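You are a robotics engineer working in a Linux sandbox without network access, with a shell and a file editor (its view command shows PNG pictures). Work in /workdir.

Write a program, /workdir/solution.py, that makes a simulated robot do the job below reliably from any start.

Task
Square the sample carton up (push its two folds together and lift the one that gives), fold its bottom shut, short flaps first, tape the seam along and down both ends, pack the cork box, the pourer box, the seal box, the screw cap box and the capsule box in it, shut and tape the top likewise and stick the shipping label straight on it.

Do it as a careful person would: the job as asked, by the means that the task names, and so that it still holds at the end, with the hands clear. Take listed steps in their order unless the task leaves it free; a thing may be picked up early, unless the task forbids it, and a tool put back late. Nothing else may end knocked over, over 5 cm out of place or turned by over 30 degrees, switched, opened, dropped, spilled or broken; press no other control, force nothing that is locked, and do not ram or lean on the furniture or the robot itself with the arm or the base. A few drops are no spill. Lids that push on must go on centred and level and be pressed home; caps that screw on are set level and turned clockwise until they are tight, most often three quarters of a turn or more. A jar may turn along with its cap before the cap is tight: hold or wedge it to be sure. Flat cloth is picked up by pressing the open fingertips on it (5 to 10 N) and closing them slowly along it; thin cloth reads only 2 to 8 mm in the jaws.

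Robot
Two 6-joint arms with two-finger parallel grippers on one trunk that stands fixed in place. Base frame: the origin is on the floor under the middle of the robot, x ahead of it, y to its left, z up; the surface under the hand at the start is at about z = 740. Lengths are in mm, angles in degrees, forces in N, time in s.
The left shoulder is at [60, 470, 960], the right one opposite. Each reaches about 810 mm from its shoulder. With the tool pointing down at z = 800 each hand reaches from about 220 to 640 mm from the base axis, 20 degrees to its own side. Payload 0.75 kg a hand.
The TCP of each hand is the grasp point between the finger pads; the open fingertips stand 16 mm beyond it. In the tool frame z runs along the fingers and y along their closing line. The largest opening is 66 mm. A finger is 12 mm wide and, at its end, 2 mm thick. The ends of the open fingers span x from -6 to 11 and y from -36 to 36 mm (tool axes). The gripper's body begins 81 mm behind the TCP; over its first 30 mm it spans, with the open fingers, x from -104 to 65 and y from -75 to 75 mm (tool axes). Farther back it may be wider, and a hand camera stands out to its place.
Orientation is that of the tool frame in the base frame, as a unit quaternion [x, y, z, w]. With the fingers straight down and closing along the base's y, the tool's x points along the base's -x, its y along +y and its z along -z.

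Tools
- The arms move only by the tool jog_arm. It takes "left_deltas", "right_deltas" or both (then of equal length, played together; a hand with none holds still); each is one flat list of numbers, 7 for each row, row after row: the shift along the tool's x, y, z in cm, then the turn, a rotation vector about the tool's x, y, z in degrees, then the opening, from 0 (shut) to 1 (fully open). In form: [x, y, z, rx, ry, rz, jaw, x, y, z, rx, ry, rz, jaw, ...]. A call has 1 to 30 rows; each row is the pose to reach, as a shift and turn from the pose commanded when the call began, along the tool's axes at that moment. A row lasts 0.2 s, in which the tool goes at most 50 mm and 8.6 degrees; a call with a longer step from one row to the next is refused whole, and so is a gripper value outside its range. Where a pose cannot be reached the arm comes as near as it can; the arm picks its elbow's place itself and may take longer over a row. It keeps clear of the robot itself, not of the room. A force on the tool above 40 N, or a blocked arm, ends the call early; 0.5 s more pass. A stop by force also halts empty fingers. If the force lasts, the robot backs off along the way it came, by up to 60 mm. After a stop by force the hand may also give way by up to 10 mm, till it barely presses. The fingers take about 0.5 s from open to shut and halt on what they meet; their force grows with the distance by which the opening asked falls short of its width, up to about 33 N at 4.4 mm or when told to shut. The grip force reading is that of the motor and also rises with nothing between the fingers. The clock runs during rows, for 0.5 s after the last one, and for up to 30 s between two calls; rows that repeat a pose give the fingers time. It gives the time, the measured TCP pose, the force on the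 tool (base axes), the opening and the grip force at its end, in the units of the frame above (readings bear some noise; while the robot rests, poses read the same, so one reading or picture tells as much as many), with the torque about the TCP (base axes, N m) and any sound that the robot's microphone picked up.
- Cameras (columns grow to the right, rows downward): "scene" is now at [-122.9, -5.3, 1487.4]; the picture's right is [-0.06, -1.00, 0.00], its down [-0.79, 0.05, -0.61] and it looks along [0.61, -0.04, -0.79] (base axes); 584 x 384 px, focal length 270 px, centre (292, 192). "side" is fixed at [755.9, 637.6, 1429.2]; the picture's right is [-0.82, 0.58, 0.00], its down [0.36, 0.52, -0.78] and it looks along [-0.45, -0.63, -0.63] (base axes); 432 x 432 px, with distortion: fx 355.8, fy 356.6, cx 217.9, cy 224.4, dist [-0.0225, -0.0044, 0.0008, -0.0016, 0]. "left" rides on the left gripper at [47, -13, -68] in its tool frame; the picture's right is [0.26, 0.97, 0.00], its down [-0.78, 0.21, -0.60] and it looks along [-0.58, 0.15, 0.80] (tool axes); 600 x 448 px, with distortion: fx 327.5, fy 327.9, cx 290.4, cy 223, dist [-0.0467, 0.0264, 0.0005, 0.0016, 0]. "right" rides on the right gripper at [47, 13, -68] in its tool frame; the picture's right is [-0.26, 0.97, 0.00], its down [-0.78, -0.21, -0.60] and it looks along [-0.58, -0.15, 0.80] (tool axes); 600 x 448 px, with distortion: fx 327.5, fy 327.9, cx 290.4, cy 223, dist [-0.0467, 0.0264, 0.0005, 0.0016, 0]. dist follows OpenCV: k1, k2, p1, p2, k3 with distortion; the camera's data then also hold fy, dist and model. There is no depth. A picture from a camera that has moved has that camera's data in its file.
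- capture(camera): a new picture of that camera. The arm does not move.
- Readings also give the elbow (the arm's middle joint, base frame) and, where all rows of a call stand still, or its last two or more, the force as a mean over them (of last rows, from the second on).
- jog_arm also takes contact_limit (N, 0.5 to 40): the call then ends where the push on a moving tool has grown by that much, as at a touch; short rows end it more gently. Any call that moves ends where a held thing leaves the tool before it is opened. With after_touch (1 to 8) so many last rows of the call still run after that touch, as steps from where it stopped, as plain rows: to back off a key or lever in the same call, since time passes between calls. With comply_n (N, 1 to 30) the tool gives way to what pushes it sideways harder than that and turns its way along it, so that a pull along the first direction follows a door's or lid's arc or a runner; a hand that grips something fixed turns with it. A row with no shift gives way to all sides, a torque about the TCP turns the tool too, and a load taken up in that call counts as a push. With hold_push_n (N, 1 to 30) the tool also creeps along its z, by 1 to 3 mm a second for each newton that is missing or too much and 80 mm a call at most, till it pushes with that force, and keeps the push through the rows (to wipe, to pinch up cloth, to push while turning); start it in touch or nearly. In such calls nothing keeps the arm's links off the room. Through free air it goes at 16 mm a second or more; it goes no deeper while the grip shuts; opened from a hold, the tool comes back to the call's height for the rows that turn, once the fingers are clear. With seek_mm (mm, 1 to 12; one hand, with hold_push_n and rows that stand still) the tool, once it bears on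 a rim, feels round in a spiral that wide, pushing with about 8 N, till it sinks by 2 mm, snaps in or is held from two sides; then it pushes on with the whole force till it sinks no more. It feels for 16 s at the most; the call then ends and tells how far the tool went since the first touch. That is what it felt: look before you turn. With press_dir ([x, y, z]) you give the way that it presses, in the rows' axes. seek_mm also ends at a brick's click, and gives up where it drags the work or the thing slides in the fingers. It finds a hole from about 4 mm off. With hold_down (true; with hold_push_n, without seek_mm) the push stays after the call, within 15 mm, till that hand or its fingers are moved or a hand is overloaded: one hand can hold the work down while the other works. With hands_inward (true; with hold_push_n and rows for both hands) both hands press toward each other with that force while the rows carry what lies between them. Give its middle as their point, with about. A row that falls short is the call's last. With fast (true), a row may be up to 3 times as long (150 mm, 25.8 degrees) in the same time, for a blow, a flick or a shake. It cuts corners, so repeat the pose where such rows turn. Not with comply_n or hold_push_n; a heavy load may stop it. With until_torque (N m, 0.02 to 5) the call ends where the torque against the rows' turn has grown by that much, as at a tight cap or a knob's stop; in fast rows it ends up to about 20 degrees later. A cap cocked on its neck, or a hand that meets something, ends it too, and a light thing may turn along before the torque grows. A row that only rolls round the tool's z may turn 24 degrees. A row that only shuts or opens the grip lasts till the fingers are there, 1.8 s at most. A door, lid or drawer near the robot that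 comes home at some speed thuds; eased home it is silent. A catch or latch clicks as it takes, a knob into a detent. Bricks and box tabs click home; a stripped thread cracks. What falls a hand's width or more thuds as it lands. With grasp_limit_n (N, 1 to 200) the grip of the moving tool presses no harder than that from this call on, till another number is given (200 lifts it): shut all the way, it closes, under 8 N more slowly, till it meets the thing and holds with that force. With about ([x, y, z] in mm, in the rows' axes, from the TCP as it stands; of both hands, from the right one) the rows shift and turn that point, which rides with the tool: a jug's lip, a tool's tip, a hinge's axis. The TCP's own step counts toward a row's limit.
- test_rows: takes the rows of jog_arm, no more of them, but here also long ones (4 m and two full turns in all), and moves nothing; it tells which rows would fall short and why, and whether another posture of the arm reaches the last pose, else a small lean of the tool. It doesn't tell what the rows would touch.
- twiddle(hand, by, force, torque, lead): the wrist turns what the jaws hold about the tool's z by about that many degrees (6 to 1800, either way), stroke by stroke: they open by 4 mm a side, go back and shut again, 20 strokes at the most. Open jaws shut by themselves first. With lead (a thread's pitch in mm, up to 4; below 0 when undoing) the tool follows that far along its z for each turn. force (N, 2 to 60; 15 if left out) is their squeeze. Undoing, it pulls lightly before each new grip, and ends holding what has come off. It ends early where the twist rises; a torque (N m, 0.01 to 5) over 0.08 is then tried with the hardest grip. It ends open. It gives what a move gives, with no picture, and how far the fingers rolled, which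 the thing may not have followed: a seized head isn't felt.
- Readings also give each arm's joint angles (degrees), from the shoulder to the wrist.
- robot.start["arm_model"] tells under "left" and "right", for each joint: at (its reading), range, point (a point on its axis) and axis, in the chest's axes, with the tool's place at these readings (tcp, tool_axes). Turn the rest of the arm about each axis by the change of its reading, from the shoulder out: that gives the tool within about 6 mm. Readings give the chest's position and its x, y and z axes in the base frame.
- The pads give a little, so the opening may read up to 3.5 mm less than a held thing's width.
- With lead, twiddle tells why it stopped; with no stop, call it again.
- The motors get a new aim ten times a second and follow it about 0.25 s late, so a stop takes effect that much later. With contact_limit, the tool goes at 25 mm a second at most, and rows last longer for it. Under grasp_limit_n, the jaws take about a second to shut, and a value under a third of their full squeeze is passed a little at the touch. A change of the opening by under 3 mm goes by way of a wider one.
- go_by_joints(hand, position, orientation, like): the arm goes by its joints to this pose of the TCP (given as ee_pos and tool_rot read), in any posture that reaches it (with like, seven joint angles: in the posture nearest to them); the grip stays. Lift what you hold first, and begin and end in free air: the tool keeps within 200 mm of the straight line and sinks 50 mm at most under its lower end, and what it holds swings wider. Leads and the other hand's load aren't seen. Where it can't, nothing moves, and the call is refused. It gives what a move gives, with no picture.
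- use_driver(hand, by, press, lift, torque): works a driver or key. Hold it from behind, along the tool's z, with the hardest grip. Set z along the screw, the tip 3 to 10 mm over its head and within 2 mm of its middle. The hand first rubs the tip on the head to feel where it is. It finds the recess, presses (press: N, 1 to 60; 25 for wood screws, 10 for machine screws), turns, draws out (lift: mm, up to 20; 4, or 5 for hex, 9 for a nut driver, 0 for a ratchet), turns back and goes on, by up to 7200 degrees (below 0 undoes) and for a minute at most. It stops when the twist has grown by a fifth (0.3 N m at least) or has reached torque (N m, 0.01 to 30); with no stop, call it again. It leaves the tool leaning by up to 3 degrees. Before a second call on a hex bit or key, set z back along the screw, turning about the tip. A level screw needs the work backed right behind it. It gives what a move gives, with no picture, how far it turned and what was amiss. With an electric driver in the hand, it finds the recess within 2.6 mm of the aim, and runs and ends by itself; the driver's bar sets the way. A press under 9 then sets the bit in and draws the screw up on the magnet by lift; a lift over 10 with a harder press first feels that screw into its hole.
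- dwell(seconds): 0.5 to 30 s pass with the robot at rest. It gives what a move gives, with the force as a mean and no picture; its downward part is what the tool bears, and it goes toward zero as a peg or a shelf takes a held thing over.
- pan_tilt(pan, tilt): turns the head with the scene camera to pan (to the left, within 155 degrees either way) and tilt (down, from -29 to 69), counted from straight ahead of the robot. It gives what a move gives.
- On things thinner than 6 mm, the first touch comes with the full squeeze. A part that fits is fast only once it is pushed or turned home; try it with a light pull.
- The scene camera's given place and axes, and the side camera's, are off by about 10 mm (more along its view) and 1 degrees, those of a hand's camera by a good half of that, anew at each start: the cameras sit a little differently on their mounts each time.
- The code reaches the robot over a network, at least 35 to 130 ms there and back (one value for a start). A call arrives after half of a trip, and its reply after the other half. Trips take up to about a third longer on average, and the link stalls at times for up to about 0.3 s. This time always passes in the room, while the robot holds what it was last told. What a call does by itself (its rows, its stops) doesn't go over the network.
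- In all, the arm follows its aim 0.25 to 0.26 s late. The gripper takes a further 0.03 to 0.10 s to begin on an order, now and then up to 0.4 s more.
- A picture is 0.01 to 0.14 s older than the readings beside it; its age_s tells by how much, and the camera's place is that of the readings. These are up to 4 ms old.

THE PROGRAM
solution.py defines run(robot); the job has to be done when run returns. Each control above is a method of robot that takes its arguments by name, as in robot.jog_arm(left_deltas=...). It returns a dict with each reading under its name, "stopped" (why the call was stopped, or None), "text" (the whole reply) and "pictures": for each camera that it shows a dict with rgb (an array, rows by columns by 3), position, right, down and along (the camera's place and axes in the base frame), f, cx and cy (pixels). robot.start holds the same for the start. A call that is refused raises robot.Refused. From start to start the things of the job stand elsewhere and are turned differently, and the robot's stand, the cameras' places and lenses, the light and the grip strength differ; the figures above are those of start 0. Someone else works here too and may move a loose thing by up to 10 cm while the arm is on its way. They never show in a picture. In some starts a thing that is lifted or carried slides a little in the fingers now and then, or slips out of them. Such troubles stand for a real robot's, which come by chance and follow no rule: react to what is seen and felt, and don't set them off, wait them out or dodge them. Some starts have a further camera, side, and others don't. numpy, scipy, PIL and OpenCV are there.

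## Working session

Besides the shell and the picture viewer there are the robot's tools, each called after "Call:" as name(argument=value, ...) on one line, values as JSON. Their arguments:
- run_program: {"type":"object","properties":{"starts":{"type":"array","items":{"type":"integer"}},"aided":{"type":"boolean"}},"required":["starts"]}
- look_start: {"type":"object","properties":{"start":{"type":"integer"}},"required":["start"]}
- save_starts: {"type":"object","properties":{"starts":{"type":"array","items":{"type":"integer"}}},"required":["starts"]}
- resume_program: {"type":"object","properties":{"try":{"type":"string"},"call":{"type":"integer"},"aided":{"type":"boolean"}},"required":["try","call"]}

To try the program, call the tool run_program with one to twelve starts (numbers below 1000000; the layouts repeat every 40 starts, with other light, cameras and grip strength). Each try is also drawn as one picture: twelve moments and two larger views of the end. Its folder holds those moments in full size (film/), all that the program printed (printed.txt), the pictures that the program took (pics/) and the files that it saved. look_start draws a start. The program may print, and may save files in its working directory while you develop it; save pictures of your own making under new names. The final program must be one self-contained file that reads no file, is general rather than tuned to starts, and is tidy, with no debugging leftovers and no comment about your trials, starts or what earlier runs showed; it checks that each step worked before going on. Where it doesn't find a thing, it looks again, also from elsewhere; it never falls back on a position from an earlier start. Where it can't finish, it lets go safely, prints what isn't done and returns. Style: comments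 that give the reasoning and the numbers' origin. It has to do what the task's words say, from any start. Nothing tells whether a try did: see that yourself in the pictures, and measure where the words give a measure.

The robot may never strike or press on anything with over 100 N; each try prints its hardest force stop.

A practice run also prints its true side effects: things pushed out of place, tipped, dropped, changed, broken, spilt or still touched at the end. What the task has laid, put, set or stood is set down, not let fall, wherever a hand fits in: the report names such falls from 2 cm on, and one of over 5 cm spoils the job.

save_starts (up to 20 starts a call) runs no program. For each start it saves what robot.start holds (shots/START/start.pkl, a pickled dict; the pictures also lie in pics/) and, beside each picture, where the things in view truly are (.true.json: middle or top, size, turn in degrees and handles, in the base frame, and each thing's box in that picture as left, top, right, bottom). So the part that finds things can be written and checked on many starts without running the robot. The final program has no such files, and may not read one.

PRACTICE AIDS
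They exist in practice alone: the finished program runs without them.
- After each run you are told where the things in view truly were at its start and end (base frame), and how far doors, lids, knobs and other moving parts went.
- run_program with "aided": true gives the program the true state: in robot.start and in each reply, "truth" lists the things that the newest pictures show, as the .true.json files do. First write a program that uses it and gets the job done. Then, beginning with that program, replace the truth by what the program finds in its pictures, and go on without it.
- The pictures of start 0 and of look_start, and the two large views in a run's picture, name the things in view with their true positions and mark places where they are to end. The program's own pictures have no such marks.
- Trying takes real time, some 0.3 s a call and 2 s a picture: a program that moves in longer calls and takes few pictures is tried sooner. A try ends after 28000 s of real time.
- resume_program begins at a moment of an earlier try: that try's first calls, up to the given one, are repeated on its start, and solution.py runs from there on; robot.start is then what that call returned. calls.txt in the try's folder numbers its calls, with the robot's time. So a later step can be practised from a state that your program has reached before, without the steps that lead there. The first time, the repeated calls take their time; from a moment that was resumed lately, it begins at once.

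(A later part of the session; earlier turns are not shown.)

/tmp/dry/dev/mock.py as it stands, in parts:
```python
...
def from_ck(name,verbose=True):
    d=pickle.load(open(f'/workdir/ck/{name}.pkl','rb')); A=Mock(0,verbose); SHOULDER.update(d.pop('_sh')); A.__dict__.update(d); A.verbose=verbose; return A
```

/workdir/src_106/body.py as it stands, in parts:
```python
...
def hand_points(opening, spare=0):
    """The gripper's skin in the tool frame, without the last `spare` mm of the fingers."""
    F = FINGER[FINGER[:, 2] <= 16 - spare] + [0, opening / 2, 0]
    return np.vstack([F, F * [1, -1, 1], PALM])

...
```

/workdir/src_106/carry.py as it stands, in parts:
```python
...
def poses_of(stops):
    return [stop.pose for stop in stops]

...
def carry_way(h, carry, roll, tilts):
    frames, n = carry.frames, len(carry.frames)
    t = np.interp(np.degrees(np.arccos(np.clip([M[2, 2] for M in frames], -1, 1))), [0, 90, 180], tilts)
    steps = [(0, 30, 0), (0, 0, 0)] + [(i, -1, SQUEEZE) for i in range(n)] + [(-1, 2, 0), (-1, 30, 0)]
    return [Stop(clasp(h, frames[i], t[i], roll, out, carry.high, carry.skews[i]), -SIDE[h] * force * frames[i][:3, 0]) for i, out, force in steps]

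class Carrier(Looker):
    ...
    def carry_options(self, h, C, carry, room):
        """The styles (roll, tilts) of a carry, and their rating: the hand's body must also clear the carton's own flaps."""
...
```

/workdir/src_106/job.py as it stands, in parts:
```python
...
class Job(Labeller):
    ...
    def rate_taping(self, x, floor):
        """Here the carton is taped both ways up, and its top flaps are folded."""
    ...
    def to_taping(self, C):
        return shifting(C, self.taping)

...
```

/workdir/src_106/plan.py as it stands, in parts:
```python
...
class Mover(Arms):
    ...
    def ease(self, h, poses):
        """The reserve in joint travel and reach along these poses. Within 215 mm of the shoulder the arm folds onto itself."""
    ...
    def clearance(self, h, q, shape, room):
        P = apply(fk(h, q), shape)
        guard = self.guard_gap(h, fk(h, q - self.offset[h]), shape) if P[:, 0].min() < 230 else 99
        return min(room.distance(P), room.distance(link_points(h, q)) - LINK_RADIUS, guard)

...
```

```bash
cd /workdir && sed -n '/===== 3/,/===== 4/p' runs/106_start151/log.txt | sed 's/array//g; s/  */ /g; s/\[ /[/g' | grep -v " true \|carton \[" | cut -c1-190 | head -80; sed -n '/===== 7/,/===== 8/p' runs/106_start151/log.txt | sed 's/array//g; s/  */ /g; s/\[ /[/g' | grep -v " true \|carton \[" | cut -c1-190 | sed -n 8,30p
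```

```text
202 ===== 3 close_bottom t 327.6 cpu 26
213 watch tuck lF[-0.6,-1.7,-1.4][4,1,4] rF[-2.9,2.6,1.0][6,-5,-2] c[374, -136, 876] yaw -89.0 tilt 0.0 th 88.8 [14, 18, 0, 0]
215 watch tuck lF[-1.4,-1.3,-1.5][7,3,0] rF[-3.4,3.3,1.0][8,-8,-5] c[376, -134, 876] yaw -89.0 tilt 0.0 th 91.3 [56, 57, 0, 0]
217 watch tuck lF[-0.4,1.4,-2.0][0,0,0] rF[-2.3,-3.4,1.3][1,1,-4] c[371, -134, 876] yaw -88.9 tilt 0.0 th 91.2 [102, 100, 0, 0]
219 watch tuck lF[-0.9,2.1,0.8][0,-1,-1] rF[-2.0,-2.4,2.9][1,1,-4] c[372, -131, 876] yaw -88.0 tilt 0.1 th 87.1 [52, 50, 0, 0]
231 watch down lF[-0.6,2.0,-4.9][1,-3,6] rF[-0.4,-2.0,-3.8][-1,4,1] c[373, -132, 876] yaw -87.9 tilt 0.1 th 87.4 [78, 78, -2, -2]
235 watch settled lF[-0.1,1.8,-4.9][0,-3,5] rF[0.3,-2.1,-3.5][-3,5,0] c[371, -132, 876] yaw -87.9 tilt 0.1 th 87.5 [80, 79, -2, -2]
237 watch clamped lF[1.2,-0.8,-2.3][-5,2,-9] rF[0.7,2.2,-3.9][0,-5,-3] c[369, -131, 876] yaw -89.5 tilt 0.1 th 88.5 [105, 72, 1, 2]
238 REPLY stopped in row 12 (right hand): the arm was blocked; the commanded pose is now the measured one []
239 watch turned lF[0.0,0.0,0.0][0,0,0] rF[0.0,0.0,0.0][0,0,0] c[395, -132, 878] yaw -102.4 tilt 0.7 th 90.5 [92, 75, 8, 12]
241 REPLY stopped in row 5 (right hand): the arm was blocked; the commanded pose is now the measured one []
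242 REPLY stopped in row 5 (right hand): the arm was blocked; the commanded pose is now the measured one []
243 watch unclamp lF[-5.8,-5.9,-5.5][28,15,-2] rF[0.0,0.0,0.0][0,0,0] c[407, -122, 876] yaw -107.4 tilt 0.1 th 90.4 [83, 77, 10, 14]
245 watch unclamp lF[-6.1,-6.9,-5.8][30,17,-2] rF[-2.8,6.5,0.4][11,-18,-3] c[405, -123, 879] yaw -110.2 tilt 1.3 th 90.5 [82, 78, 10, 15]
246 REPLY stopped in row 4 (right hand): the held thing left the tool; the commanded pose is now the measured one []
247 REPLY stopped in row 3 (right hand): the held thing left the tool; the commanded pose is now the measured one []
248 watch unclamp lF[-4.6,-7.7,-6.3][26,16,-1] rF[0.0,0.0,0.0][0,0,0] c[401, -126, 883] yaw -108.8 tilt 3.2 th 90.1 [82, 79, 11, 6]
250 watch unclamp lF[-4.5,-8.1,-6.4][26,16,-1] rF[-2.8,3.1,0.4][9,-10,0] c[402, -125, 882] yaw -108.8 tilt 2.9 th 90.1 [82, 78, 12, 8]
251 watch opened lF[-4.5,-8.1,-6.4][26,16,-1] rF[-2.8,3.1,0.4][9,-10,0] c[402, -125, 882] yaw -108.8 tilt 2.9 th 90.1 [82, 78, 12, 8]
253 watch 50 lF[-1.6,-8.2,-6.5][15,13,-2] rF[-9.4,14.4,-8.6][42,-40,12] c[385, -127, 876] yaw -112.3 tilt 0.1 th 90.6 [82, 76, 8, 13]
254 force {'left': [-13.8, 22.5, 14.4]}
255 watch rocked -7 lF[-7.9,-15.3,-10.2][41,24,9] rF[-6.0,17.1,-7.6][36,-43,5] c[359, -136, 878] yaw -120.7 tilt 0.9 th 88.0 [90, 78, 21, 3]
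258 watch unclamp lF[-3.6,-10.9,-5.6][23,13,13] rF[7.4,-16.6,9.0][-34,46,-14] c[331, -145, 880] yaw -123.6 tilt 1.8 th 87.7 [89, 79, 24, 0]
260 watch unclamp lF[-3.0,-9.9,-6.3][21,12,17] rF[7.5,-16.6,8.9][-34,46,-14] c[341, -143, 885] yaw -122.0 tilt 6.4 th 87.7 [89, 78, 21, 0]
261 REPLY stopped in row 5 (left hand): the held thing left the tool; the commanded pose is now the measured one []
263 watch unclamp lF[-4.1,-1.7,-2.9][18,4,10] rF[7.2,-16.7,8.6][-33,46,-13] c[363, -143, 887] yaw -108.6 tilt 7.8 th 87.7 [88, 59, 8, 0]
265 watch unclamp lF[-0.5,2.7,0.4][-1,-3,1] rF[7.2,-16.7,8.6][-33,46,-13] c[357, -149, 876] yaw -109.4 tilt 0.0 th 87.7 [96, 58, 8, 0]
265 v109 trouble the flaps jam None
270 v112 carry the carton (0, (35, 35, 35)) 24.7
270 v112 carry the carton (0, (58, 58, 58)) 5.2
281 watch carrying lF[-3.8,-5.3,-0.1][3,-1,2] rF[-0.7,6.7,-1.2][9,0,6] c[363, -152, 877] yaw -107.2 tilt 0.1 th 88.6 [80, 57, 6, 0]
283 watch carrying lF[-3.6,-2.2,1.0][7,-2,4] rF[-1.9,8.4,-2.4][7,-2,5] c[376, -131, 884] yaw -85.8 tilt 3.0 th 88.6 [80, 57, 6, 0]
285 watch carrying lF[-2.3,-4.3,-0.8][6,-2,8] rF[-1.9,8.6,-2.7][8,-2,6] c[375, -132, 879] yaw -85.6 tilt 1.2 th 88.6 [80, 57, 6, 0]
287 watch carrying lF[-1.9,4.5,1.1][1,-4,3] rF[-1.7,0.9,-0.3][4,-2,1] c[371, -132, 876] yaw -85.5 tilt 0.1 th 88.6 [80, 57, 6, 0]
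298 watch down lF[0.5,0.1,-2.2][-3,2,-7] rF[0.0,-2.1,-1.2][-4,3,-6] c[371, -132, 876] yaw -85.3 tilt 0.0 th 88.8 [108, 89, 7, 0]
302 watch settled lF[-0.5,1.3,-2.7][0,0,-3] rF[0.1,0.1,-3.7][0,-1,-1] c[373, -133, 876] yaw -85.3 tilt 0.1 th 88.2 [100, 80, 7, 0]
304 watch clamped lF[-0.8,2.0,-2.7][1,0,-2] rF[-1.3,2.3,-4.1][5,-7,-1] c[373, -133, 876] yaw -86.9 tilt 0.1 th 89.1 [90, 66, 5, 2]
305 REPLY stopped in row 11 (right hand): the arm was blocked; the commanded pose is now the measured one []
306 watch turned lF[0.0,0.0,0.0][0,0,0] rF[0.0,0.0,0.0][0,0,0] c[398, -135, 877] yaw -99.7 tilt 0.2 th 90.3 [86, 67, 5, 7]
308 REPLY stopped in row 5 (right hand): the arm was blocked; the commanded pose is now the measured one []
309 REPLY stopped in row 5 (right hand): the arm was blocked; the commanded pose is now the measured one []
310 watch unclamp lF[-5.2,-6.8,-5.9][28,15,-2] rF[0.0,0.0,0.0][0,0,0] c[411, -126, 876] yaw -105.2 tilt 0.1 th 90.6 [82, 68, 5, 8]
311 REPLY stopped in row 5 (right hand): the arm was blocked; the commanded pose is now the measured one []
312 REPLY stopped in row 4 (right hand): the arm was blocked; the commanded pose is now the measured one []
313 watch unclamp lF[-5.5,-9.3,-6.4][32,19,-2] rF[0.0,0.0,0.0][0,0,0] c[413, -125, 881] yaw -107.9 tilt 3.1 th 90.9 [81, 69, 4, 9]
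315 watch unclamp lF[-4.9,-11.2,-7.2][33,21,-1] rF[-1.5,9.0,0.5][13,-21,-4] c[413, -124, 882] yaw -108.1 tilt 2.8 th 90.9 [81, 69, 4, 9]
317 watch unclamp lF[-4.9,-11.1,-7.2][32,20,-1] rF[-1.2,6.9,0.9][9,-16,-5] c[410, -124, 878] yaw -108.1 tilt 0.8 th 90.5 [80, 69, 5, 8]
318 watch opened lF[-4.9,-11.1,-7.2][32,20,-1] rF[-1.2,6.9,0.9][9,-16,-5] c[410, -124, 878] yaw -108.1 tilt 0.8 th 90.5 [80, 69, 5, 8]
319 REPLY stopped in row 30 (right hand): the arm was blocked; the commanded pose is now the measured one []
322 watch unclamp lF[-3.3,-16.2,-8.8][26,17,21] rF[-1.4,-2.5,1.6][0,4,-3] c[329, -155, 892] yaw -122.1 tilt 6.5 th 88.5 [84, 70, 12, 2]
324 watch unclamp lF[-1.2,-14.5,-7.5][17,14,17] rF[-1.3,-2.4,1.5][0,4,-3] c[327, -154, 893] yaw -123.3 tilt 7.0 th 88.5 [84, 71, 12, 2]
325 REPLY stopped in row 5 (left hand): the held thing left the tool; the commanded pose is now the measured one []
327 watch unclamp lF[-3.1,-1.6,-3.9][15,1,14] rF[-1.3,-2.4,1.3][0,4,-3] c[367, -144, 883] yaw -103.4 tilt 5.0 th 88.4 [84, 64, 9, 2]
329 watch unclamp lF[-0.4,2.8,0.1][-1,-3,2] rF[-1.3,-2.4,1.3][0,4,-3] c[363, -149, 876] yaw -105.4 tilt 0.0 th 88.1 [94, 61, 8, 1]
329 v138 trouble a long flap does not give None
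334 v141 carry the carton (0, (35, 35, 35)) 27.9
334 v141 carry the carton (0, (58, 58, 58)) 14.3
345 watch carrying lF[-3.4,-5.4,0.0][4,0,2] rF[-0.1,6.9,-2.3][8,0,6] c[367, -152, 877] yaw -103.9 tilt 0.1 th 88.7 [80, 60, 7, 0]
347 watch carrying lF[-4.1,-2.1,1.5][8,-1,3] rF[-2.1,7.7,-2.3][8,0,6] c[378, -130, 883] yaw -86.4 tilt 2.5 th 88.7 [80, 60, 7, 0]
349 watch carrying lF[-2.8,-4.3,-0.6][8,-1,7] rF[-1.5,8.7,-4.0][8,-1,7] c[378, -131, 879] yaw -86.2 tilt 1.2 th 88.7 [80, 60, 7, 0]
351 watch carrying lF[-2.7,5.7,2.1][1,-4,1] rF[-1.8,-0.4,-1.5][6,1,4] c[372, -131, 876] yaw -86.0 tilt 0.0 th 88.7 [80, 60, 7, 0]
362 watch down lF[0.5,-0.4,-2.5][-3,2,-7] rF[0.6,-1.7,-2.0][-4,3,-5] c[372, -132, 876] yaw -85.9 tilt 0.1 th 88.9 [109, 86, 7, 1]
366 watch settled lF[-0.2,0.9,-2.7][-1,1,-4] rF[0.0,-0.6,-2.1][-2,0,-5] c[374, -134, 876] yaw -86.1 tilt 0.1 th 87.7 [102, 88, 7, 1]
368 watch clamped lF[-0.7,1.2,-2.7][1,1,-3] rF[-0.9,2.2,-2.9][3,-7,-4] c[373, -136, 876] yaw -87.9 tilt 0.2 th 87.8 [93, 85, 5, 2]
370 watch turned lF[-1.7,-1.0,-5.0][7,2,3] rF[1.9,3.6,-5.8][2,-5,1] c[375, -135, 879] yaw -89.4 tilt 1.2 th 89.5 [107, 88, 56, 48]
373 watch unclamp lF[-2.5,-1.1,-6.1][10,2,4] rF[0.8,3.1,-4.1][6,-4,10] c[378, -136, 883] yaw -89.0 tilt 3.3 th 89.6 [96, 88, 56, 42]
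375 watch unclamp lF[-1.3,-0.4,-6.2][5,0,4] rF[0.3,4.8,-3.5][8,-8,7] c[371, -141, 886] yaw -90.5 tilt 5.1 th 89.6 [88, 88, 56, 37]
376 REPLY stopped in row 4 (right hand): the held thing left the tool; the commanded pose is now the measured one []
378 watch unclamp lF[-1.9,0.1,-6.0][7,0,4] rF[1.3,3.2,-2.2][3,-4,3] c[373, -142, 888] yaw -90.2 tilt 5.8 th 88.9 [88, 87, 56, 33]
380 watch unclamp lF[-1.7,-0.0,-6.1][6,0,4] rF[2.2,0.7,-2.1][-2,2,3] c[373, -143, 887] yaw -90.3 tilt 5.3 th 88.6 [89, 88, 56, 32]
381 watch opened lF[-1.7,-0.0,-6.1][6,0,4] rF[2.2,0.7,-2.1][-2,2,3] c[373, -143, 887] yaw -90.3 tilt 5.3 th 88.6 [89, 88, 56, 32]
383 watch 50 lF[-0.7,0.6,-6.0][2,-1,4] rF[-2.0,2.9,-4.3][6,-6,5] c[367, -144, 885] yaw -90.8 tilt 4.5 th 88.8 [89, 88, 56, 44]
385 watch 90 lF[-1.5,0.0,-6.1][6,0,4] rF[-0.3,3.2,-9.4][5,-6,1] c[371, -143, 885] yaw -90.8 tilt 4.5 th 88.7 [90, 90, 56, 90]
387 watch unclamp lF[-0.7,-4.0,-3.7][7,2,11] rF[-0.2,2.8,-7.2][3,-7,-5] c[367, -139, 878] yaw -93.2 tilt 1.4 th 89.3 [90, 90, 44, 90]
389 watch unclamp lF[0.7,-3.2,-3.8][1,0,12] rF[-0.8,2.6,-7.5][5,-7,-3] c[367, -139, 881] yaw -93.2 tilt 2.7 th 89.3 [90, 90, 42, 90]
390 REPLY stopped in row 5 (left hand): the held thing left the tool; the commanded pose is now the measured one []
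392 watch unclamp lF[-0.3,1.9,1.8][-1,-1,-5] rF[-0.4,2.2,-7.1][3,-6,-4] c[368, -138, 876] yaw -93.3 tilt 0.0 th 89.3 [90, 90, 29, 90]
394 watch unclamp lF[-0.6,4.8,2.1][-2,-4,-3] rF[-0.2,2.5,-7.4][3,-6,-4] c[368, -138, 876] yaw -93.5 tilt 0.1 th 89.4 [104, 90, 29, 89]
396 watch 50 lF[1.1,2.9,-0.1][-4,-3,-5] rF[-0.5,2.4,-7.5][4,-6,-3] c[369, -138, 876] yaw -93.5 tilt 0.1 th 89.4 [90, 90, 53, 88]
398 watch 90 lF[-0.7,3.7,-7.3][-3,-5,2] rF[-0.5,2.5,-7.5][4,-7,-4] c[372, -138, 876] yaw -93.5 tilt 0.1 th 89.4 [90, 90, 88, 90]
688 watch carrying lF[4.0,-2.1,-0.8][-1,-8,10] rF[-4.1,9.6,-2.0][1,-10,1] c[376, -200, 792] yaw -50.7 tilt 0.1 th 89.5 [0, 0, 0, 0]
690 watch carrying lF[-1.3,2.2,1.6][1,-1,-1] rF[0.1,1.0,-0.8][1,-2,1] c[375, -197, 792] yaw -50.3 tilt 0.0 th 89.5 [0, 0, 0, 0]
703 watch tuck lF[2.9,-4.7,-3.0][-2,-1,6] rF[-3.0,2.0,-0.2][4,-4,0] c[375, -197, 792] yaw -50.4 tilt 0.0 th 89.5 [20, 13, -1, 1]
705 watch tuck lF[2.7,-3.2,-2.3][-5,-1,-1] rF[-3.5,2.0,0.0][5,-5,-3] c[374, -197, 792] yaw -50.4 tilt 0.1 th 89.5 [61, 54, -1, 1]
707 watch tuck lF[1.1,-1.8,-3.4][-2,0,1] rF[0.0,-2.3,0.0][-1,3,-3] c[374, -197, 792] yaw -50.3 tilt 0.1 th 89.5 [100, 98, -1, 1]
709 watch tuck lF[0.3,-0.6,-0.2][0,0,0] rF[-0.3,-2.5,2.9][-2,4,-5] c[374, -197, 792] yaw -50.3 tilt 0.1 th 89.5 [51, 50, -1, 1]
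723 watch down lF[-1.6,2.3,-1.8][0,1,-5] rF[-0.1,-1.1,-4.2][0,2,1] c[375, -198, 792] yaw -50.5 tilt 0.0 th 89.5 [99, 80, -1, 1]
727 watch settled lF[-1.5,1.8,-2.1][1,1,-4] rF[-0.2,-1.9,-1.7][-1,2,-2] c[375, -198, 792] yaw -50.5 tilt 0.0 th 89.5 [100, 87, -1, 1]
729 watch clamped lF[-0.4,0.9,-2.9][-1,1,-3] rF[0.1,0.8,-2.5][-1,-2,-3] c[375, -201, 792] yaw -51.8 tilt 0.0 th 89.5 [92, 78, 0, 1]
730 force {'left': [-8.4, 19.4, 20.1]}
731 watch turned lF[6.8,-2.4,-8.4][-17,-12,13] rF[-10.3,8.2,-7.7][14,-19,4] c[375, -216, 793] yaw -43.8 tilt 0.7 th 90.2 [100, 84, 30, 24]
734 watch unclamp lF[5.2,0.9,-7.2][-19,-15,8] rF[-2.9,6.0,-5.8][5,-12,7] c[373, -215, 798] yaw -46.4 tilt 2.5 th 90.4 [100, 88, 40, 50]
736 watch unclamp lF[3.4,0.9,-6.3][-13,-10,5] rF[-1.8,5.5,-3.7][4,-12,4] c[380, -212, 800] yaw -45.8 tilt 3.6 th 90.4 [98, 88, 37, 52]
738 watch unclamp lF[3.2,1.1,-6.3][-13,-10,6] rF[-0.8,3.2,-3.9][2,-6,5] c[380, -212, 801] yaw -46.1 tilt 4.2 th 90.4 [95, 88, 22, 52]
740 watch unclamp lF[3.1,1.3,-6.3][-13,-11,6] rF[-1.2,3.2,-4.3][3,-6,5] c[380, -213, 801] yaw -46.1 tilt 4.4 th 90.4 [94, 88, 21, 52]
741 watch opened lF[3.1,1.3,-6.3][-13,-11,6] rF[-1.2,3.2,-4.3][3,-6,5] c[380, -213, 801] yaw -46.1 tilt 4.4 th 90.4 [94, 88, 21, 52]
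743 watch 50 lF[2.9,1.3,-6.2][-12,-10,5] rF[2.6,2.9,-2.1][-3,-3,-2] c[381, -212, 801] yaw -46.2 tilt 4.4 th 90.4 [94, 88, 57, 53]
744 force {'right': [-5.4, -8.3, 27.5]}
745 watch 90 lF[2.3,1.6,-6.0][-10,-9,5] rF[3.1,6.1,-13.8][-3,-5,2] c[382, -211, 800] yaw -45.8 tilt 3.7 th 90.4 [97, 90, 90, 53]
747 watch unclamp lF[3.0,0.4,-2.3][-10,-9,9] rF[-0.9,3.2,-7.5][3,-6,-3] c[386, -208, 793] yaw -43.7 tilt 0.9 th 90.4 [90, 90, 90, 44]
748 REPLY stopped in row 2 (left hand): the held thing left the tool; the commanded pose is now the measured one []
750 watch unclamp lF[0.0,0.5,0.2][-1,-1,-1] rF[-1.0,3.3,-7.9][3,-5,-2] c[386, -207, 793] yaw -43.3 tilt 0.3 th 90.4 [90, 90, 89, 44]
752 watch unclamp lF[0.2,1.0,2.2][-4,0,-8] rF[-0.9,3.0,-7.9][3,-5,-2] c[386, -207, 792] yaw -43.1 tilt 0.1 th 90.4 [90, 90, 89, 28]
```

```bash
cd /workdir && cat src/arms.py
```

```text
from kin import *
from collections import namedtuple
from itertools import product

# ---- Driving the soft arms ----

HANDS = ("left", "right")
# Each joint's stiffness (N m per radian) and the angle by which its friction holds it back. Like the figures in sag(), they
# are fitted to the difference between command and reading over many postures.
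STIFF = np.array([90.0, 135.0, 120.0, 35.0, 55.0, 10.0])
RUB = np.radians([0.08, 0.23, 0.22, 0.12, 0.13, 0.12])

# A row of a call: the joints wanted, the way each is turning (-1 to 1), the pose sent for that, the opening and the push.
Row = namedtuple("Row", "goal way sent jaw push")
# A station on a hand's way: the true pose, the force to exert there and the opening. What is left out stays as it was.
Stop = namedtuple("Stop", "pose push jaw", defaults=(None, None, None))
FREE, FINGERTIP = np.zeros(3), np.array([0, 0, 16.0])

class Stuck(Exception):
    """A step cannot go on as planned."""

def as_stop(station):
    return station if isinstance(station, Stop) else Stop(station)

def sag(hand, q):
    """How far each joint gives under the weight of the links beyond it: degrees for a level link, times its lever."""
    T, P, A = fk(hand, q, True)
    lever = lambda v, j: np.cross(v, UP) @ A[j]
    up, fore, z = unit(P[2] - P[0]), unit(P[3] - P[2]), T[:3, 2]
    return np.radians([0, 0.81 * lever(up, 1) + 0.72 * lever(fore, 1) + 0.14 * lever(z, 1),
                       0.33 * lever(fore, 2) + 0.15 * lever(z, 2), 0.5 * lever(z, 3), 0.2 * lever(z, 4), 0])

def give(hand, q, force, point):
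    """How far the joints give under a force at this point of the tool."""
    return jac(hand, q).T @ np.r_[force, np.cross(fk(hand, q)[:3, :3] @ point, force)] * 1e-3 / STIFF

class Arms:
    """Takes true poses and forces and works out what has to be commanded for them. The force reading is mostly friction, so
    pushes are made by commanding beyond the contact, and a hand's lag behind its goal serves as the sense of touch."""
    def __init__(self, robot):
        self.robot, self.last, self.calls = robot, robot.start, 0
        self.offset = {h: np.zeros(6) for h in HANDS}  # true joint angles less the readings
        self.goal = {h: self.joints(h) for h in HANDS}
        self.sent = {h: fk(h, self.goal[h]) for h in HANDS}  # jog_arm's rows count from this pose
        self.way = {h: np.zeros(6) for h in HANDS}
        self.trim = {h: np.zeros(6) for h in HANDS}  # what settle() has added to the command
        self.load = {h: None for h in HANDS}  # weight held, and where it acts in the tool frame
        self.push = {h: np.zeros(3) for h in HANDS}
        self.point = {h: FINGERTIP for h in HANDS}  # where the push acts
        self.jaw = {h: 1.0 for h in HANDS}

    def call(self, name, **kw):
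        self.calls += 1
        try:
            reply = getattr(self.robot, name)(**kw)
        except self.robot.Refused as reason:
            raise Stuck(f"{name} is refused: {reason}")
        if "left_ee_pos" in reply:
            self.last = reply
        return reply

    def read_joints(self, h):
        """The joints read in tenths of a degree, a millimetre at the hand; the finer position reading sharpens them."""
        q = q_of(h, self.last[h + "_joint angles"])
        err = np.r_[self.last[h + "_ee_pos"] + SHOULDER[h] - RATED_SHOULDER[h] - fk(h, q)[:3, 3], 0, 0, 0]
        J = jac(h, q) * np.array([1, 1, 1, 500, 500, 500])[:, None]
        return q + np.linalg.solve(J.T @ J + 2e4 * np.eye(6), J.T @ err)

    def recalibrate(self, h, offset, shift):
        self.goal[h] = self.goal[h] + offset - self.offset[h]
        self.sent[h] = shifted(self.sent[h], RATED_SHOULDER[h] + shift - SHOULDER[h])
        self.offset[h], SHOULDER[h] = offset, RATED_SHOULDER[h] + shift

    def joints(self, h):
        return self.read_joints(h) + self.offset[h]

    def tcp(self, h):
        return fk(h, self.joints(h))

    def want(self, h):
        return fk(h, self.goal[h])

    def opening(self, h):
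        return self.last[h + "_opening"]

    def command(self, h, q, way, push):
        """The pose to send so that the arm comes to rest at q with this push. Friction grows by 0.42 of the load on a joint."""
        weight, at = self.load[h] or (0, np.zeros(3))
        borne = sag(h, q) + give(h, q, weight * UP, at)
        return fk(h, q - self.offset[h] + self.trim[h] + borne + give(h, q, push, self.point[h]) + way * (RUB + 0.42 * np.abs(borne)))

    def play(self, paths, jaws=None, hold=0, pushes=None, **opts):
        """paths: hand -> true joint angles, row by row; jaws and pushes: hand -> one value, or one for each row. The last row
        is repeated `hold` times. Returns why the robot stopped early, or None."""
        jaws, pushes = jaws or {}, pushes or {}
        hands = [h for h in HANDS if h in paths or h in jaws or h in pushes]
        rows = {h: [] for h in hands}
        last = {h: Row(self.goal[h], self.way[h], self.sent[h], self.jaw[h], self.push[h]) for h in hands}
        lists = {h: (paths.get(h) or [self.goal[h]], np.atleast_1d(jaws.get(h, self.jaw[h])), np.atleast_2d(pushes.get(h, self.push[h]))) for h in hands}
        for i in range(max(len(values) for h in hands for values in lists[h]) + hold):
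            new = {}
            for h in hands:
                q, jaw, push = (values[min(i, len(values) - 1)] for values in lists[h])
                way = np.clip(last[h].way + (q - last[h].goal) / np.radians(0.12), -1, 1)
                new[h] = Row(q, way, self.command(h, q, way, push), float(jaw), push)
            # jog_arm refuses steps of over 50 mm or 8.6 degrees.
            parts = max(int(np.ceil(max(d / 48, a / 8.3, 1e-6))) for d, a in (gap(last[h].sent, new[h].sent) for h in hands))
            for h, f in product(hands, np.arange(1, parts + 1) / parts):
                rows[h].append(new[h]._replace(goal=last[h].goal + f * (new[h].goal - last[h].goal), sent=blend(last[h].sent, new[h].sent, f)))
            last = new
        for a in range(0, len(rows[hands[0]]), 30):
            deltas = {}
            for h in hands:
                steps = [(inv(self.sent[h]) @ row.sent, row.jaw) for row in rows[h][a:a + 30]]
                deltas[h + "_deltas"] = [float(x) for D, jaw in steps for x in (*D[:3, 3] / 10, *Rot.from_matrix(D[:3, :3]).as_rotvec(degrees=True), jaw)]
            reply = self.call("jog_arm", **deltas, **opts)
            for h in hands:
                self.goal[h], self.way[h], self.sent[h], self.jaw[h], self.push[h] = rows[h][a:a + 30][-1]
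            self.report(reply)
            if reply["stopped"]:
                for h in hands:
                    self.way[h], self.push[h] = np.zeros(6), np.zeros(3)
                    self.resync(h)
                return reply["stopped"]

    def resync(self, h):
        """Take where the arm is as its goal, as the robot does after a stop."""
        self.goal[h], self.trim[h] = self.joints(h), np.zeros(6)
        self.sent[h] = self.command(h, self.goal[h], self.way[h], self.push[h])

    def report(self, reply):
        extra = [l for l in reply["text"].split("\n") if not l.startswith(("t:", "left_", "left joints", "right_", "right joints", "chest", "head", "stops so", "stopped in"))]
        if extra or reply["stopped"]:
            print("call", self.calls, reply["stopped"], extra)

    def move(self, step=25.0, deg=7.0, hold=0, **ways):
        """Lead the hands in step along straight lines through their stops (poses or Stops). A row covers `step` mm, `deg`
        degrees, 3 N or a quarter of the jaws' travel at most. Returns why the robot stopped early, or None."""
        ways = {h: [as_stop(w) for w in (way if isinstance(way, list) else [way])] for h, way in ways.items()}
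        now = {h: Stop(self.want(h), self.push[h], self.jaw[h]) for h in ways}
        paths, pushes, jaws = ({h: [] for h in ways} for _ in range(3))
        for stops in zip(*ways.values()):
            to = {h: Stop(*(old if new is None else new for old, new in zip(now[h], stop))) for h, stop in zip(ways, stops)}
            rows = max(max(*np.divide(gap(now[h].pose, to[h].pose), (step, deg)), np.linalg.norm(to[h].push - now[h].push) / 3,
                           abs(to[h].jaw - now[h].jaw) * 4, 0.01) for h in ways)
            for h, f in product(ways, np.linspace(0, 1, int(np.ceil(rows - 1e-6)) + 1)[1:]):
                q = self.joints_for(h, blend(now[h].pose, to[h].pose, f))
                if np.abs(q - (paths[h] or [self.goal[h]])[-1]).max() > 0.9:
                    raise Stuck(f"the {h} wrist would have to flip")
                paths[h].append(q)
                pushes[h].append(now[h].push + f * (to[h].push - now[h].push))
                jaws[h].append(now[h].jaw + f * (to[h].jaw - now[h].jaw))
            now = to
        return self.play(paths, jaws, hold, pushes)

    def joints_for(self, h, T):
        q = ik(h, T)
        if q is None or margin(q - self.offset[h]) < -1:
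            raise Stuck(f"the {h} hand cannot reach {T[:3, 3].round()}")
        return q

    def grip(self, hold=3, opts=None, **jaws):
        return self.play({}, jaws, hold, **(opts or {}))

    def settle(self, *hands, tol=1.0):
        """Work off what the model of sag and friction has left. Adding 0.8 of the error each time does not overshoot."""
        for _ in range(3 if tol > 0.7 else 6):
            off = [h for h in hands if gap(self.tcp(h), self.want(h))[0] > tol]
            if not off:
                return
            for h in off:
                self.trim[h] = self.trim[h] + 0.8 * (self.goal[h] - self.joints(h))
            self.play({h: [self.goal[h]] for h in off}, hold=1)
```

```bash
cd /workdir && for d in runs/106_* runs/099_*; do echo -n "$(basename $d): "; grep -E "watch (settled|clamped)" $d/log.txt | sed -E 's/.*watch (.).* lF\[[^]]*\]\[[-0-9]*,[-0-9]*,([-0-9]*)\] rF\[[^]]*\]\[[-0-9]*,[-0-9]*,([-0-9]*)\].* \[([-0-9]*), ([-0-9]*), .*/\1 \4(\2) \5(\3) |/' | tr '\n' ' '; echo; done; cat src/shapes.py
```

```text
106_start121: s 100(-3) 93(-4) | c 90(-3) 88(-4) | s 99(-4) 92(-2) | c 90(-4) 81(-1) | 
106_start124: s 98(-3) 99(-5) | c 92(-2) 92(-5) | s 99(-3) 95(-3) | c 93(-4) 86(-2) | 
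106_start127: s 104(-3) 93(-4) | c 93(-2) 93(-3) | s 100(-3) 94(-2) | c 92(-3) 84(-2) | 
106_start133: s 106(-3) 92(-3) | c 90(-2) 84(-3) | s 100(-3) 90(-2) | c 94(-3) 86(-3) | 
106_start135: s 101(-3) 96(-3) | c 93(-4) 90(-3) | s 97(-4) 94(-2) | c 87(-3) 90(-3) | 
106_start139: s 100(-4) 92(-2) | c 92(-3) 92(-2) | s 100(-5) 94(-1) | c 91(-5) 86(-3) | 
106_start147: s 89(-1) 88(-1) | c 83(-2) 81(-1) | s 95(-3) 92(-2) | c 87(-4) 86(-4) | 
106_start151: s 80(5) 79(0) | c 105(-9) 72(-3) | s 100(-3) 80(-1) | c 90(-2) 66(-1) | s 102(-4) 88(-5) | c 93(-3) 85(-4) | s 100(-4) 87(-2) | c 92(-3) 78(-3) | 
106_start152: s 89(0) 89(-1) | c 86(-3) 86(-2) | s 95(-2) 91(-1) | c 81(-1) 84(-1) | 
106_start190: s 104(-4) 95(-4) | c 93(-3) 89(-4) | s 100(-4) 91(-2) | c 90(-3) 84(-2) | 
099_start102: s 98(-3) 98(-6) | c 84(-2) 90(-4) | s 98(-2) 96(-3) | c 87(-2) 89(-3) | 
099_start111: s 103(-3) 93(-4) | c 84(-2) 86(-4) | s 100(-3) 94(-2) | c 92(-2) 83(-1) | 
099_start112: 
099_start116: s 100(-4) 93(-3) | c 89(-4) 91(-5) | s 100(-3) 93(-2) | c 91(-3) 83(-1) | 
099_start150: s 112(-9) 86(0) | c 110(-9) 86(0) | s 100(-3) 91(-2) | c 95(-3) 86(-2) | 
099_start75: s 103(-4) 93(-2) | c 92(-4) 86(-2) | s 99(-2) 93(-2) | c 89(-2) 84(-2) | 
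099_start76: s 99(-3) 97(-5) | c 95(-4) 85(-2) | s 100(-2) 90(-1) | c 92(-2) 80(0) | 
099_start83: s 95(-1) 97(-3) | c 89(-2) 92(-2) | s 93(-2) 97(-2) | c 90(-3) 88(-2) | 
099_start95: s 90(-1) 102(-6) | c 84(-2) 97(-5) | s 86(0) 96(-1) | c 83(-3) 91(-2) | 
099_start99: s 89(1) 92(-2) | c 87(-1) 86(-2) | s 87(-1) 91(-3) | c 72(0) 83(0) | s 107(-7) 92(-2) | c 99(-5) 85(-2) | 
from sight import *

# ---- The things ----

CARDBOARD = ("card", "tape")
# Height of the lying carton's lower folds, which hinge on the inside of the card.
HINGE = 3.7

def lying_blocks(angle):
    """The carton lying on a long wall, from that wall's middle, with its short walls at this angle (2 when flat). Inside it
    is 240 by 170. Each side makes two blocks: the wall, and a narrower, longer one for its flaps."""
    A, B, side = np.array([-120, 0, HINGE]), np.array([120, 0, HINGE]), 170 * np.array([cosd(angle), 0, sind(angle)])
    blocks = []
    for p, q, height in ((A, B, LONG_WALL), (B, B + side, SHORT_WALL), (B + side, A + side, LONG_WALL), (A + side, A, SHORT_WALL)):
        T = pose((p + q) / 2, ry(-np.arctan2(q[2] - p[2], q[0] - p[0]))) @ pose([0, 0, -2.1])
        blocks += [(T, [np.linalg.norm(q - p) + more, height + flaps, CARD]) for more, flaps in ((1.2, 0), (-5.2, 2 * FLAP))]
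    return blocks

def cardboard(blocks):
    return [Part(CARDBOARD, apply(T, cuboid(size))) for T, size in blocks]

def drum(x, y, radius, low, high):
    return np.array([[x + radius * cosd(a), y + radius * sind(a), z] for a in range(0, 360, 15) for z in (low, high)])

def ground(*patches):
    """Bare table that has to show beside a thing."""
    return [Part(("table",), corners(xs, ys, (0, 1))) for xs, ys in patches]

BOXES = {"cork": (90, 50, 38), "pourer": (100, 48, 40), "seal": (70, 45, 34), "screw cap": (92, 50, 36), "capsule": (85, 42, 40)}
BOX_COLOURS = {"cork": ("red",), "pourer": ("blue",), "seal": ("green",), "screw cap": ("yellow",), "capsule": ("white", "grey")}
LABEL = (114.0, 76.0)

# parts: what is seen of it; area and yaws: the part of the table where it is first looked for; around: what has to show
# beside it, which tells the three white things apart. The label lies 75 mm up on its feeder; of the leaflet, which leans
# back on a stand, only the lower edge is used; of the gun, the roll and the handle. The handle alone, counted from 20 mm
# before its end, is all that shows alike on whichever side the gun lies.
Thing = namedtuple("Thing", "parts area yaws around", defaults=((),))
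THINGS = {
    "flat carton": Thing(cardboard(lying_blocks(2)), ((200, 640), (-400, 120)), np.arange(-150, -29, 4)),
    "leaflet": Thing([Part(("white", "grey", *CARDBOARD), np.array([[x, y, z] for x, z in ((0, 0), (32, 60), (35, 66)) for y in (-210, 210)]), loose=(4, 5))],
                     ((520, 820), (-470, -80)), np.arange(-32, 33, 4), ground(((-40, -8), (-210, 210)), ((-20, 60), (225, 260)), ((-20, 60), (-260, -225)))),
    "label": Thing([Part(("white",), cuboid((*LABEL, 0.2)) + [0, 0, 75])], ((400, 780), (-150, 380)), np.arange(-78, 79, 6),
                   [Part(("dark", "grey"), corners(xs, ys, (70, 75))) for xs, ys in (((62, 84), (-55, 55)), ((-30, 80), (43, 58)), ((-30, 80), (-58, -43)))]),
    "gun": Thing([Part(("red", "yellow", *CARDBOARD), drum(-103, 61, 53.5, 5, 54)), Part(("red",), corners((-295, -163), (23, 45), (15, 43)))],
                 ((250, 850), (-850, -150)), np.arange(0, 360, 5)),
    "gun handle": Thing([Part(("red",), corners((-20, 112), (-12, 12), (11, 38)))], ((170, 750), (-900, -50)), np.arange(0, 360, 6),
                        [Part(("red", "yellow", *CARDBOARD), corners((140, 200), (-35, 35), (10, 45))),
                         *ground(((-70, -45), (-25, 25)), ((-20, 70), (50, 65)), ((-20, 70), (-65, -50)))]),
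    **{name: Thing([Part(BOX_COLOURS[name], cuboid(size) + [0, 0, size[2] / 2])], ((150, 760), (-330, 500)), np.arange(0, 180, 10),
                   ground(((-size[0], size[0]), (-size[0], size[0]))) * (name == "capsule")) for name, size in BOXES.items()}}

def gun_frame(x):
    """The gun lies on its side, 58 mm thick."""
    return on_table(x, 29) @ pose([0, 0, 0], np.diag([1, -1, -1]))

def bulk(name, x):
    """The blocks that a thing at (x, y, yaw) fills."""
    T = on_table(x)
    if name in BOXES:
        return [(on_table(x, BOXES[name][2] / 2), BOXES[name])]
    if name == "gun":
        return [(gun_frame(x) @ B, size) for B, size in GUN]
    if name == "gun handle":
        return [(T @ pose([46, 0, 25]), [132, 30, 50]), (T @ pose([205, 0, 50]), [190, 160, 100])]
    if name == "label":
        return [(T @ pose([26, 0, 37.5]), [120, 122, 75]), (T @ pose([0, 0, 73]), [*LABEL, 4])]
    if name == "leaflet":
        return [(T @ pose([0, 0, 0], ry(np.radians(26))) @ pose([45, 0, 152]), [94, 426, 304])]
    return [(T @ pose([85, 0, 7]), [412, 273, 14])]
```

```bash
cd /workdir && cat dev/mock.py | head -70; cat > tmp/c1.py <<'E'
import sys; sys.path.insert(0,'/workdir/dev')
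from mock import *
j=from_ck('106_start190_s7',False)
C=j.carton
print(C.x,C.y,C.yaw,C.flaps,j.taping.x,j.taping.y,j.taping.yaw, j.where)
room=j.room(["carton"])
for h in HANDS:
    c=j.to_taping(C)
    opts,rate=j.carry_options(h,C,c,room)
    for o in opts:
        P=poses_of(carry_way(h,c,*o))
        print(h,o,round(rate(o,-99),1),'ease',round(j.ease(h,P),1), 'clear',[round(j.clearance(h,ik(h,T),hand_points(66*CLASP[h]),room)) for T in (P[0],P[1],P[-1]) if ik(h,T) is not None])
print(j.rate_taping([C.x,C.y,C.yaw],-99), j.rate_taping([j.taping.x,j.taping.y,j.taping.yaw],-99))
E
export OMP_NUM_THREADS=1; python tmp/c1.py 2>&1 | tail -30
```

```text
"""dry run of the planning over the layouts: no physics, no pictures"""
import sys; sys.path[:0]=['/workdir/src','/workdir/dev']
from job import *
import pickle, time, traceback
np.set_printoptions(precision=1,suppress=True,linewidth=220,legacy='1.25')
LAY=pickle.load(open('/workdir/dev/layouts.pkl','rb'))
class Failed(Exception): pass
class Mock(Job):
    def __init__(s,n,verbose=False):
        class R: start={f'{h}_{k}':v for h in HANDS for k,v in (('joint angles',angles_of(h,PARKED[h])),('ee_pos',fk(h,PARKED[h])[:3,3]),('opening',66))}
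        Mover.__init__(s,R()); s.where,s.carton,s.notes,s.verbose={},None,[],verbose
        s.mount={h:pose([47,13*SIDE[h],-68],Rot.from_matrix(np.array([[-.26*SIDE[h],.97,0],[-.78,-.21*SIDE[h],-.6],[-.58,-.15*SIDE[h],.8]]).T).as_matrix()) for h in HANDS}
        rng=np.random.default_rng(n); noisy=n>=40
        for h in HANDS: s.offset[h]=np.radians(rng.normal(0,1,6)*[1.3,.4,.3,3.5,2.5,2.5])*noisy; SHOULDER[h]=RATED_SHOULDER[h]+rng.normal(0,3,3)*[1,1,0]*noisy
        common=rng.normal(0,1,3)*[4,4,0]*noisy
        for k,x in LAY[n%40].items():
            if k=='rims': s.rims=x
            else: s.put('flat carton' if k=='flat' else k,x+common+rng.normal(0,1,3)*[2,2,1]*noisy)
        s.gun_home=s.where['gun']; s.holding={}; s.shear=0; s.flaps_seen=np.full(4,90.)
    def read_joints(s,h): return s.goal[h]-s.offset[h] if hasattr(s,'goal') else PARKED[h]
    def call(s,name,**k): s.calls+=1; return dict(stopped=None,text='')
    def report(s,r): pass
    def view(s,c): s.calls+=1
    def note(s,what,best=None,top=None):
        s.notes.append((what,best,top))
        if s.verbose: print('  ',what,best,top and round(top,1))
    def spot(s,name,views,sure=0): return 0
    def spot_carton(s,views,*a): return 0
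    def check_hold(s,h,n): pass
    def check_gun(s): pass
    def in_carton(s,n,v): return True
    def sight_gun(s,x): return True
    def bare_stretches(s): return []
    def label_turn(s): return 0
    def let_go(s,*h): raise Failed(s.notes[-1][1])
    def fit_carton(s,views,blocks,x,leeway): return Fit(np.array(x[0],float),1)
    def holds(s,h,name): return True
    def tips(s,style):
        t=Job.tips(s,style)
        return {'left':np.array([0,0,743.8]),'right':np.array([0,0,742])} if t['right'][2]<745 else t
def dry(n,steps,verbose=False):
    t0=time.time(); A=Mock(n,verbose); err=''
    try: steps(A)
    except (Stuck,Failed) as e: err='STUCK '+str(e)
    return A,err,time.time()-t0
def from_ck(name,verbose=True):
    d=pickle.load(open(f'/workdir/ck/{name}.pkl','rb')); A=Mock(0,verbose); SHOULDER.update(d.pop('_sh')); A.__dict__.update(d); A.verbose=verbose; return A
373.93571569828964 -210.09001361303572 -40.68248819243157 (87, 87, 48, 48) 370 -190 -49 {'leaflet': array([ 617.3, -270.3,   -0.8]), 'label': array([512.1,  58.1,   0. ]), 'gun': array([ 519.1, -620.2,   15.3])}
left (0, (35, 35, 35)) -33.1 ease 18.9 clear [-30, -11, -12]
left (180, (35, 35, 35)) -52.9 ease 19.3 clear [-50, -49, -49]
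left (0, (42, 42, 42)) -23.6 ease 14.6 clear [-21, -6, -6]
left (180, (42, 42, 42)) -46.6 ease 14.7 clear [-44, -42, -40]
left (0, (28, 28, 28)) -33.3 ease 20.1 clear [-30, -14, -22]
left (180, (28, 28, 28)) -50.6 ease 19.8 clear [-48, -47, -43]
left (0, (50, 50, 50)) -14.4 ease 15.4 clear [-11, -1, -1]
left (180, (50, 50, 50)) -37.7 ease 15.1 clear [-35, -33, -30]
left (0, (58, 58, 58)) -11.0 ease 19.7 clear [-8, 9, 8]
left (180, (58, 58, 58)) -16.2 ease 20.2 clear [-13, -13, -13]
left (0, (15, 15, 15)) -45.2 ease 11.6 clear [-42, -33, -35]
left (180, (15, 15, 15)) -44.8 ease 14.6 clear [-42, -34, -40]
right (0, (35, 35, 35)) 6.9 ease 6.9 clear [12, 33, 39]
right (180, (35, 35, 35)) -19.1 ease 5.4 clear [-16, 5, 16]
right (0, (42, 42, 42)) 12.2 ease 12.2 clear [34, 40, 44]
right (180, (42, 42, 42)) -9.0 ease 11.2 clear [-6, 15, 27]
right (0, (28, 28, 28)) -11.3 ease -0.8 clear [-8, 12, 27]
right (180, (28, 28, 28)) -27.2 ease -2.2 clear [-24, -4, 2]
right (0, (50, 50, 50)) 17.6 ease 17.6 clear [42, 46, 48]
right (180, (50, 50, 50)) 4.8 ease 16.8 clear [8, 28, 40]
right (0, (58, 58, 58)) 18.3 ease 22.6 clear [47, 49, 49]
right (180, (58, 58, 58)) 8.1 ease 21.8 clear [23, 44, 49]
right (0, (15, 15, 15)) -42.9 ease -13.3 clear [-40, -20, -5]
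right (180, (15, 15, 15)) -42.1 ease -14.5 clear [-39, -31, -31]
-9.680167215514379 8.528219878707315
```

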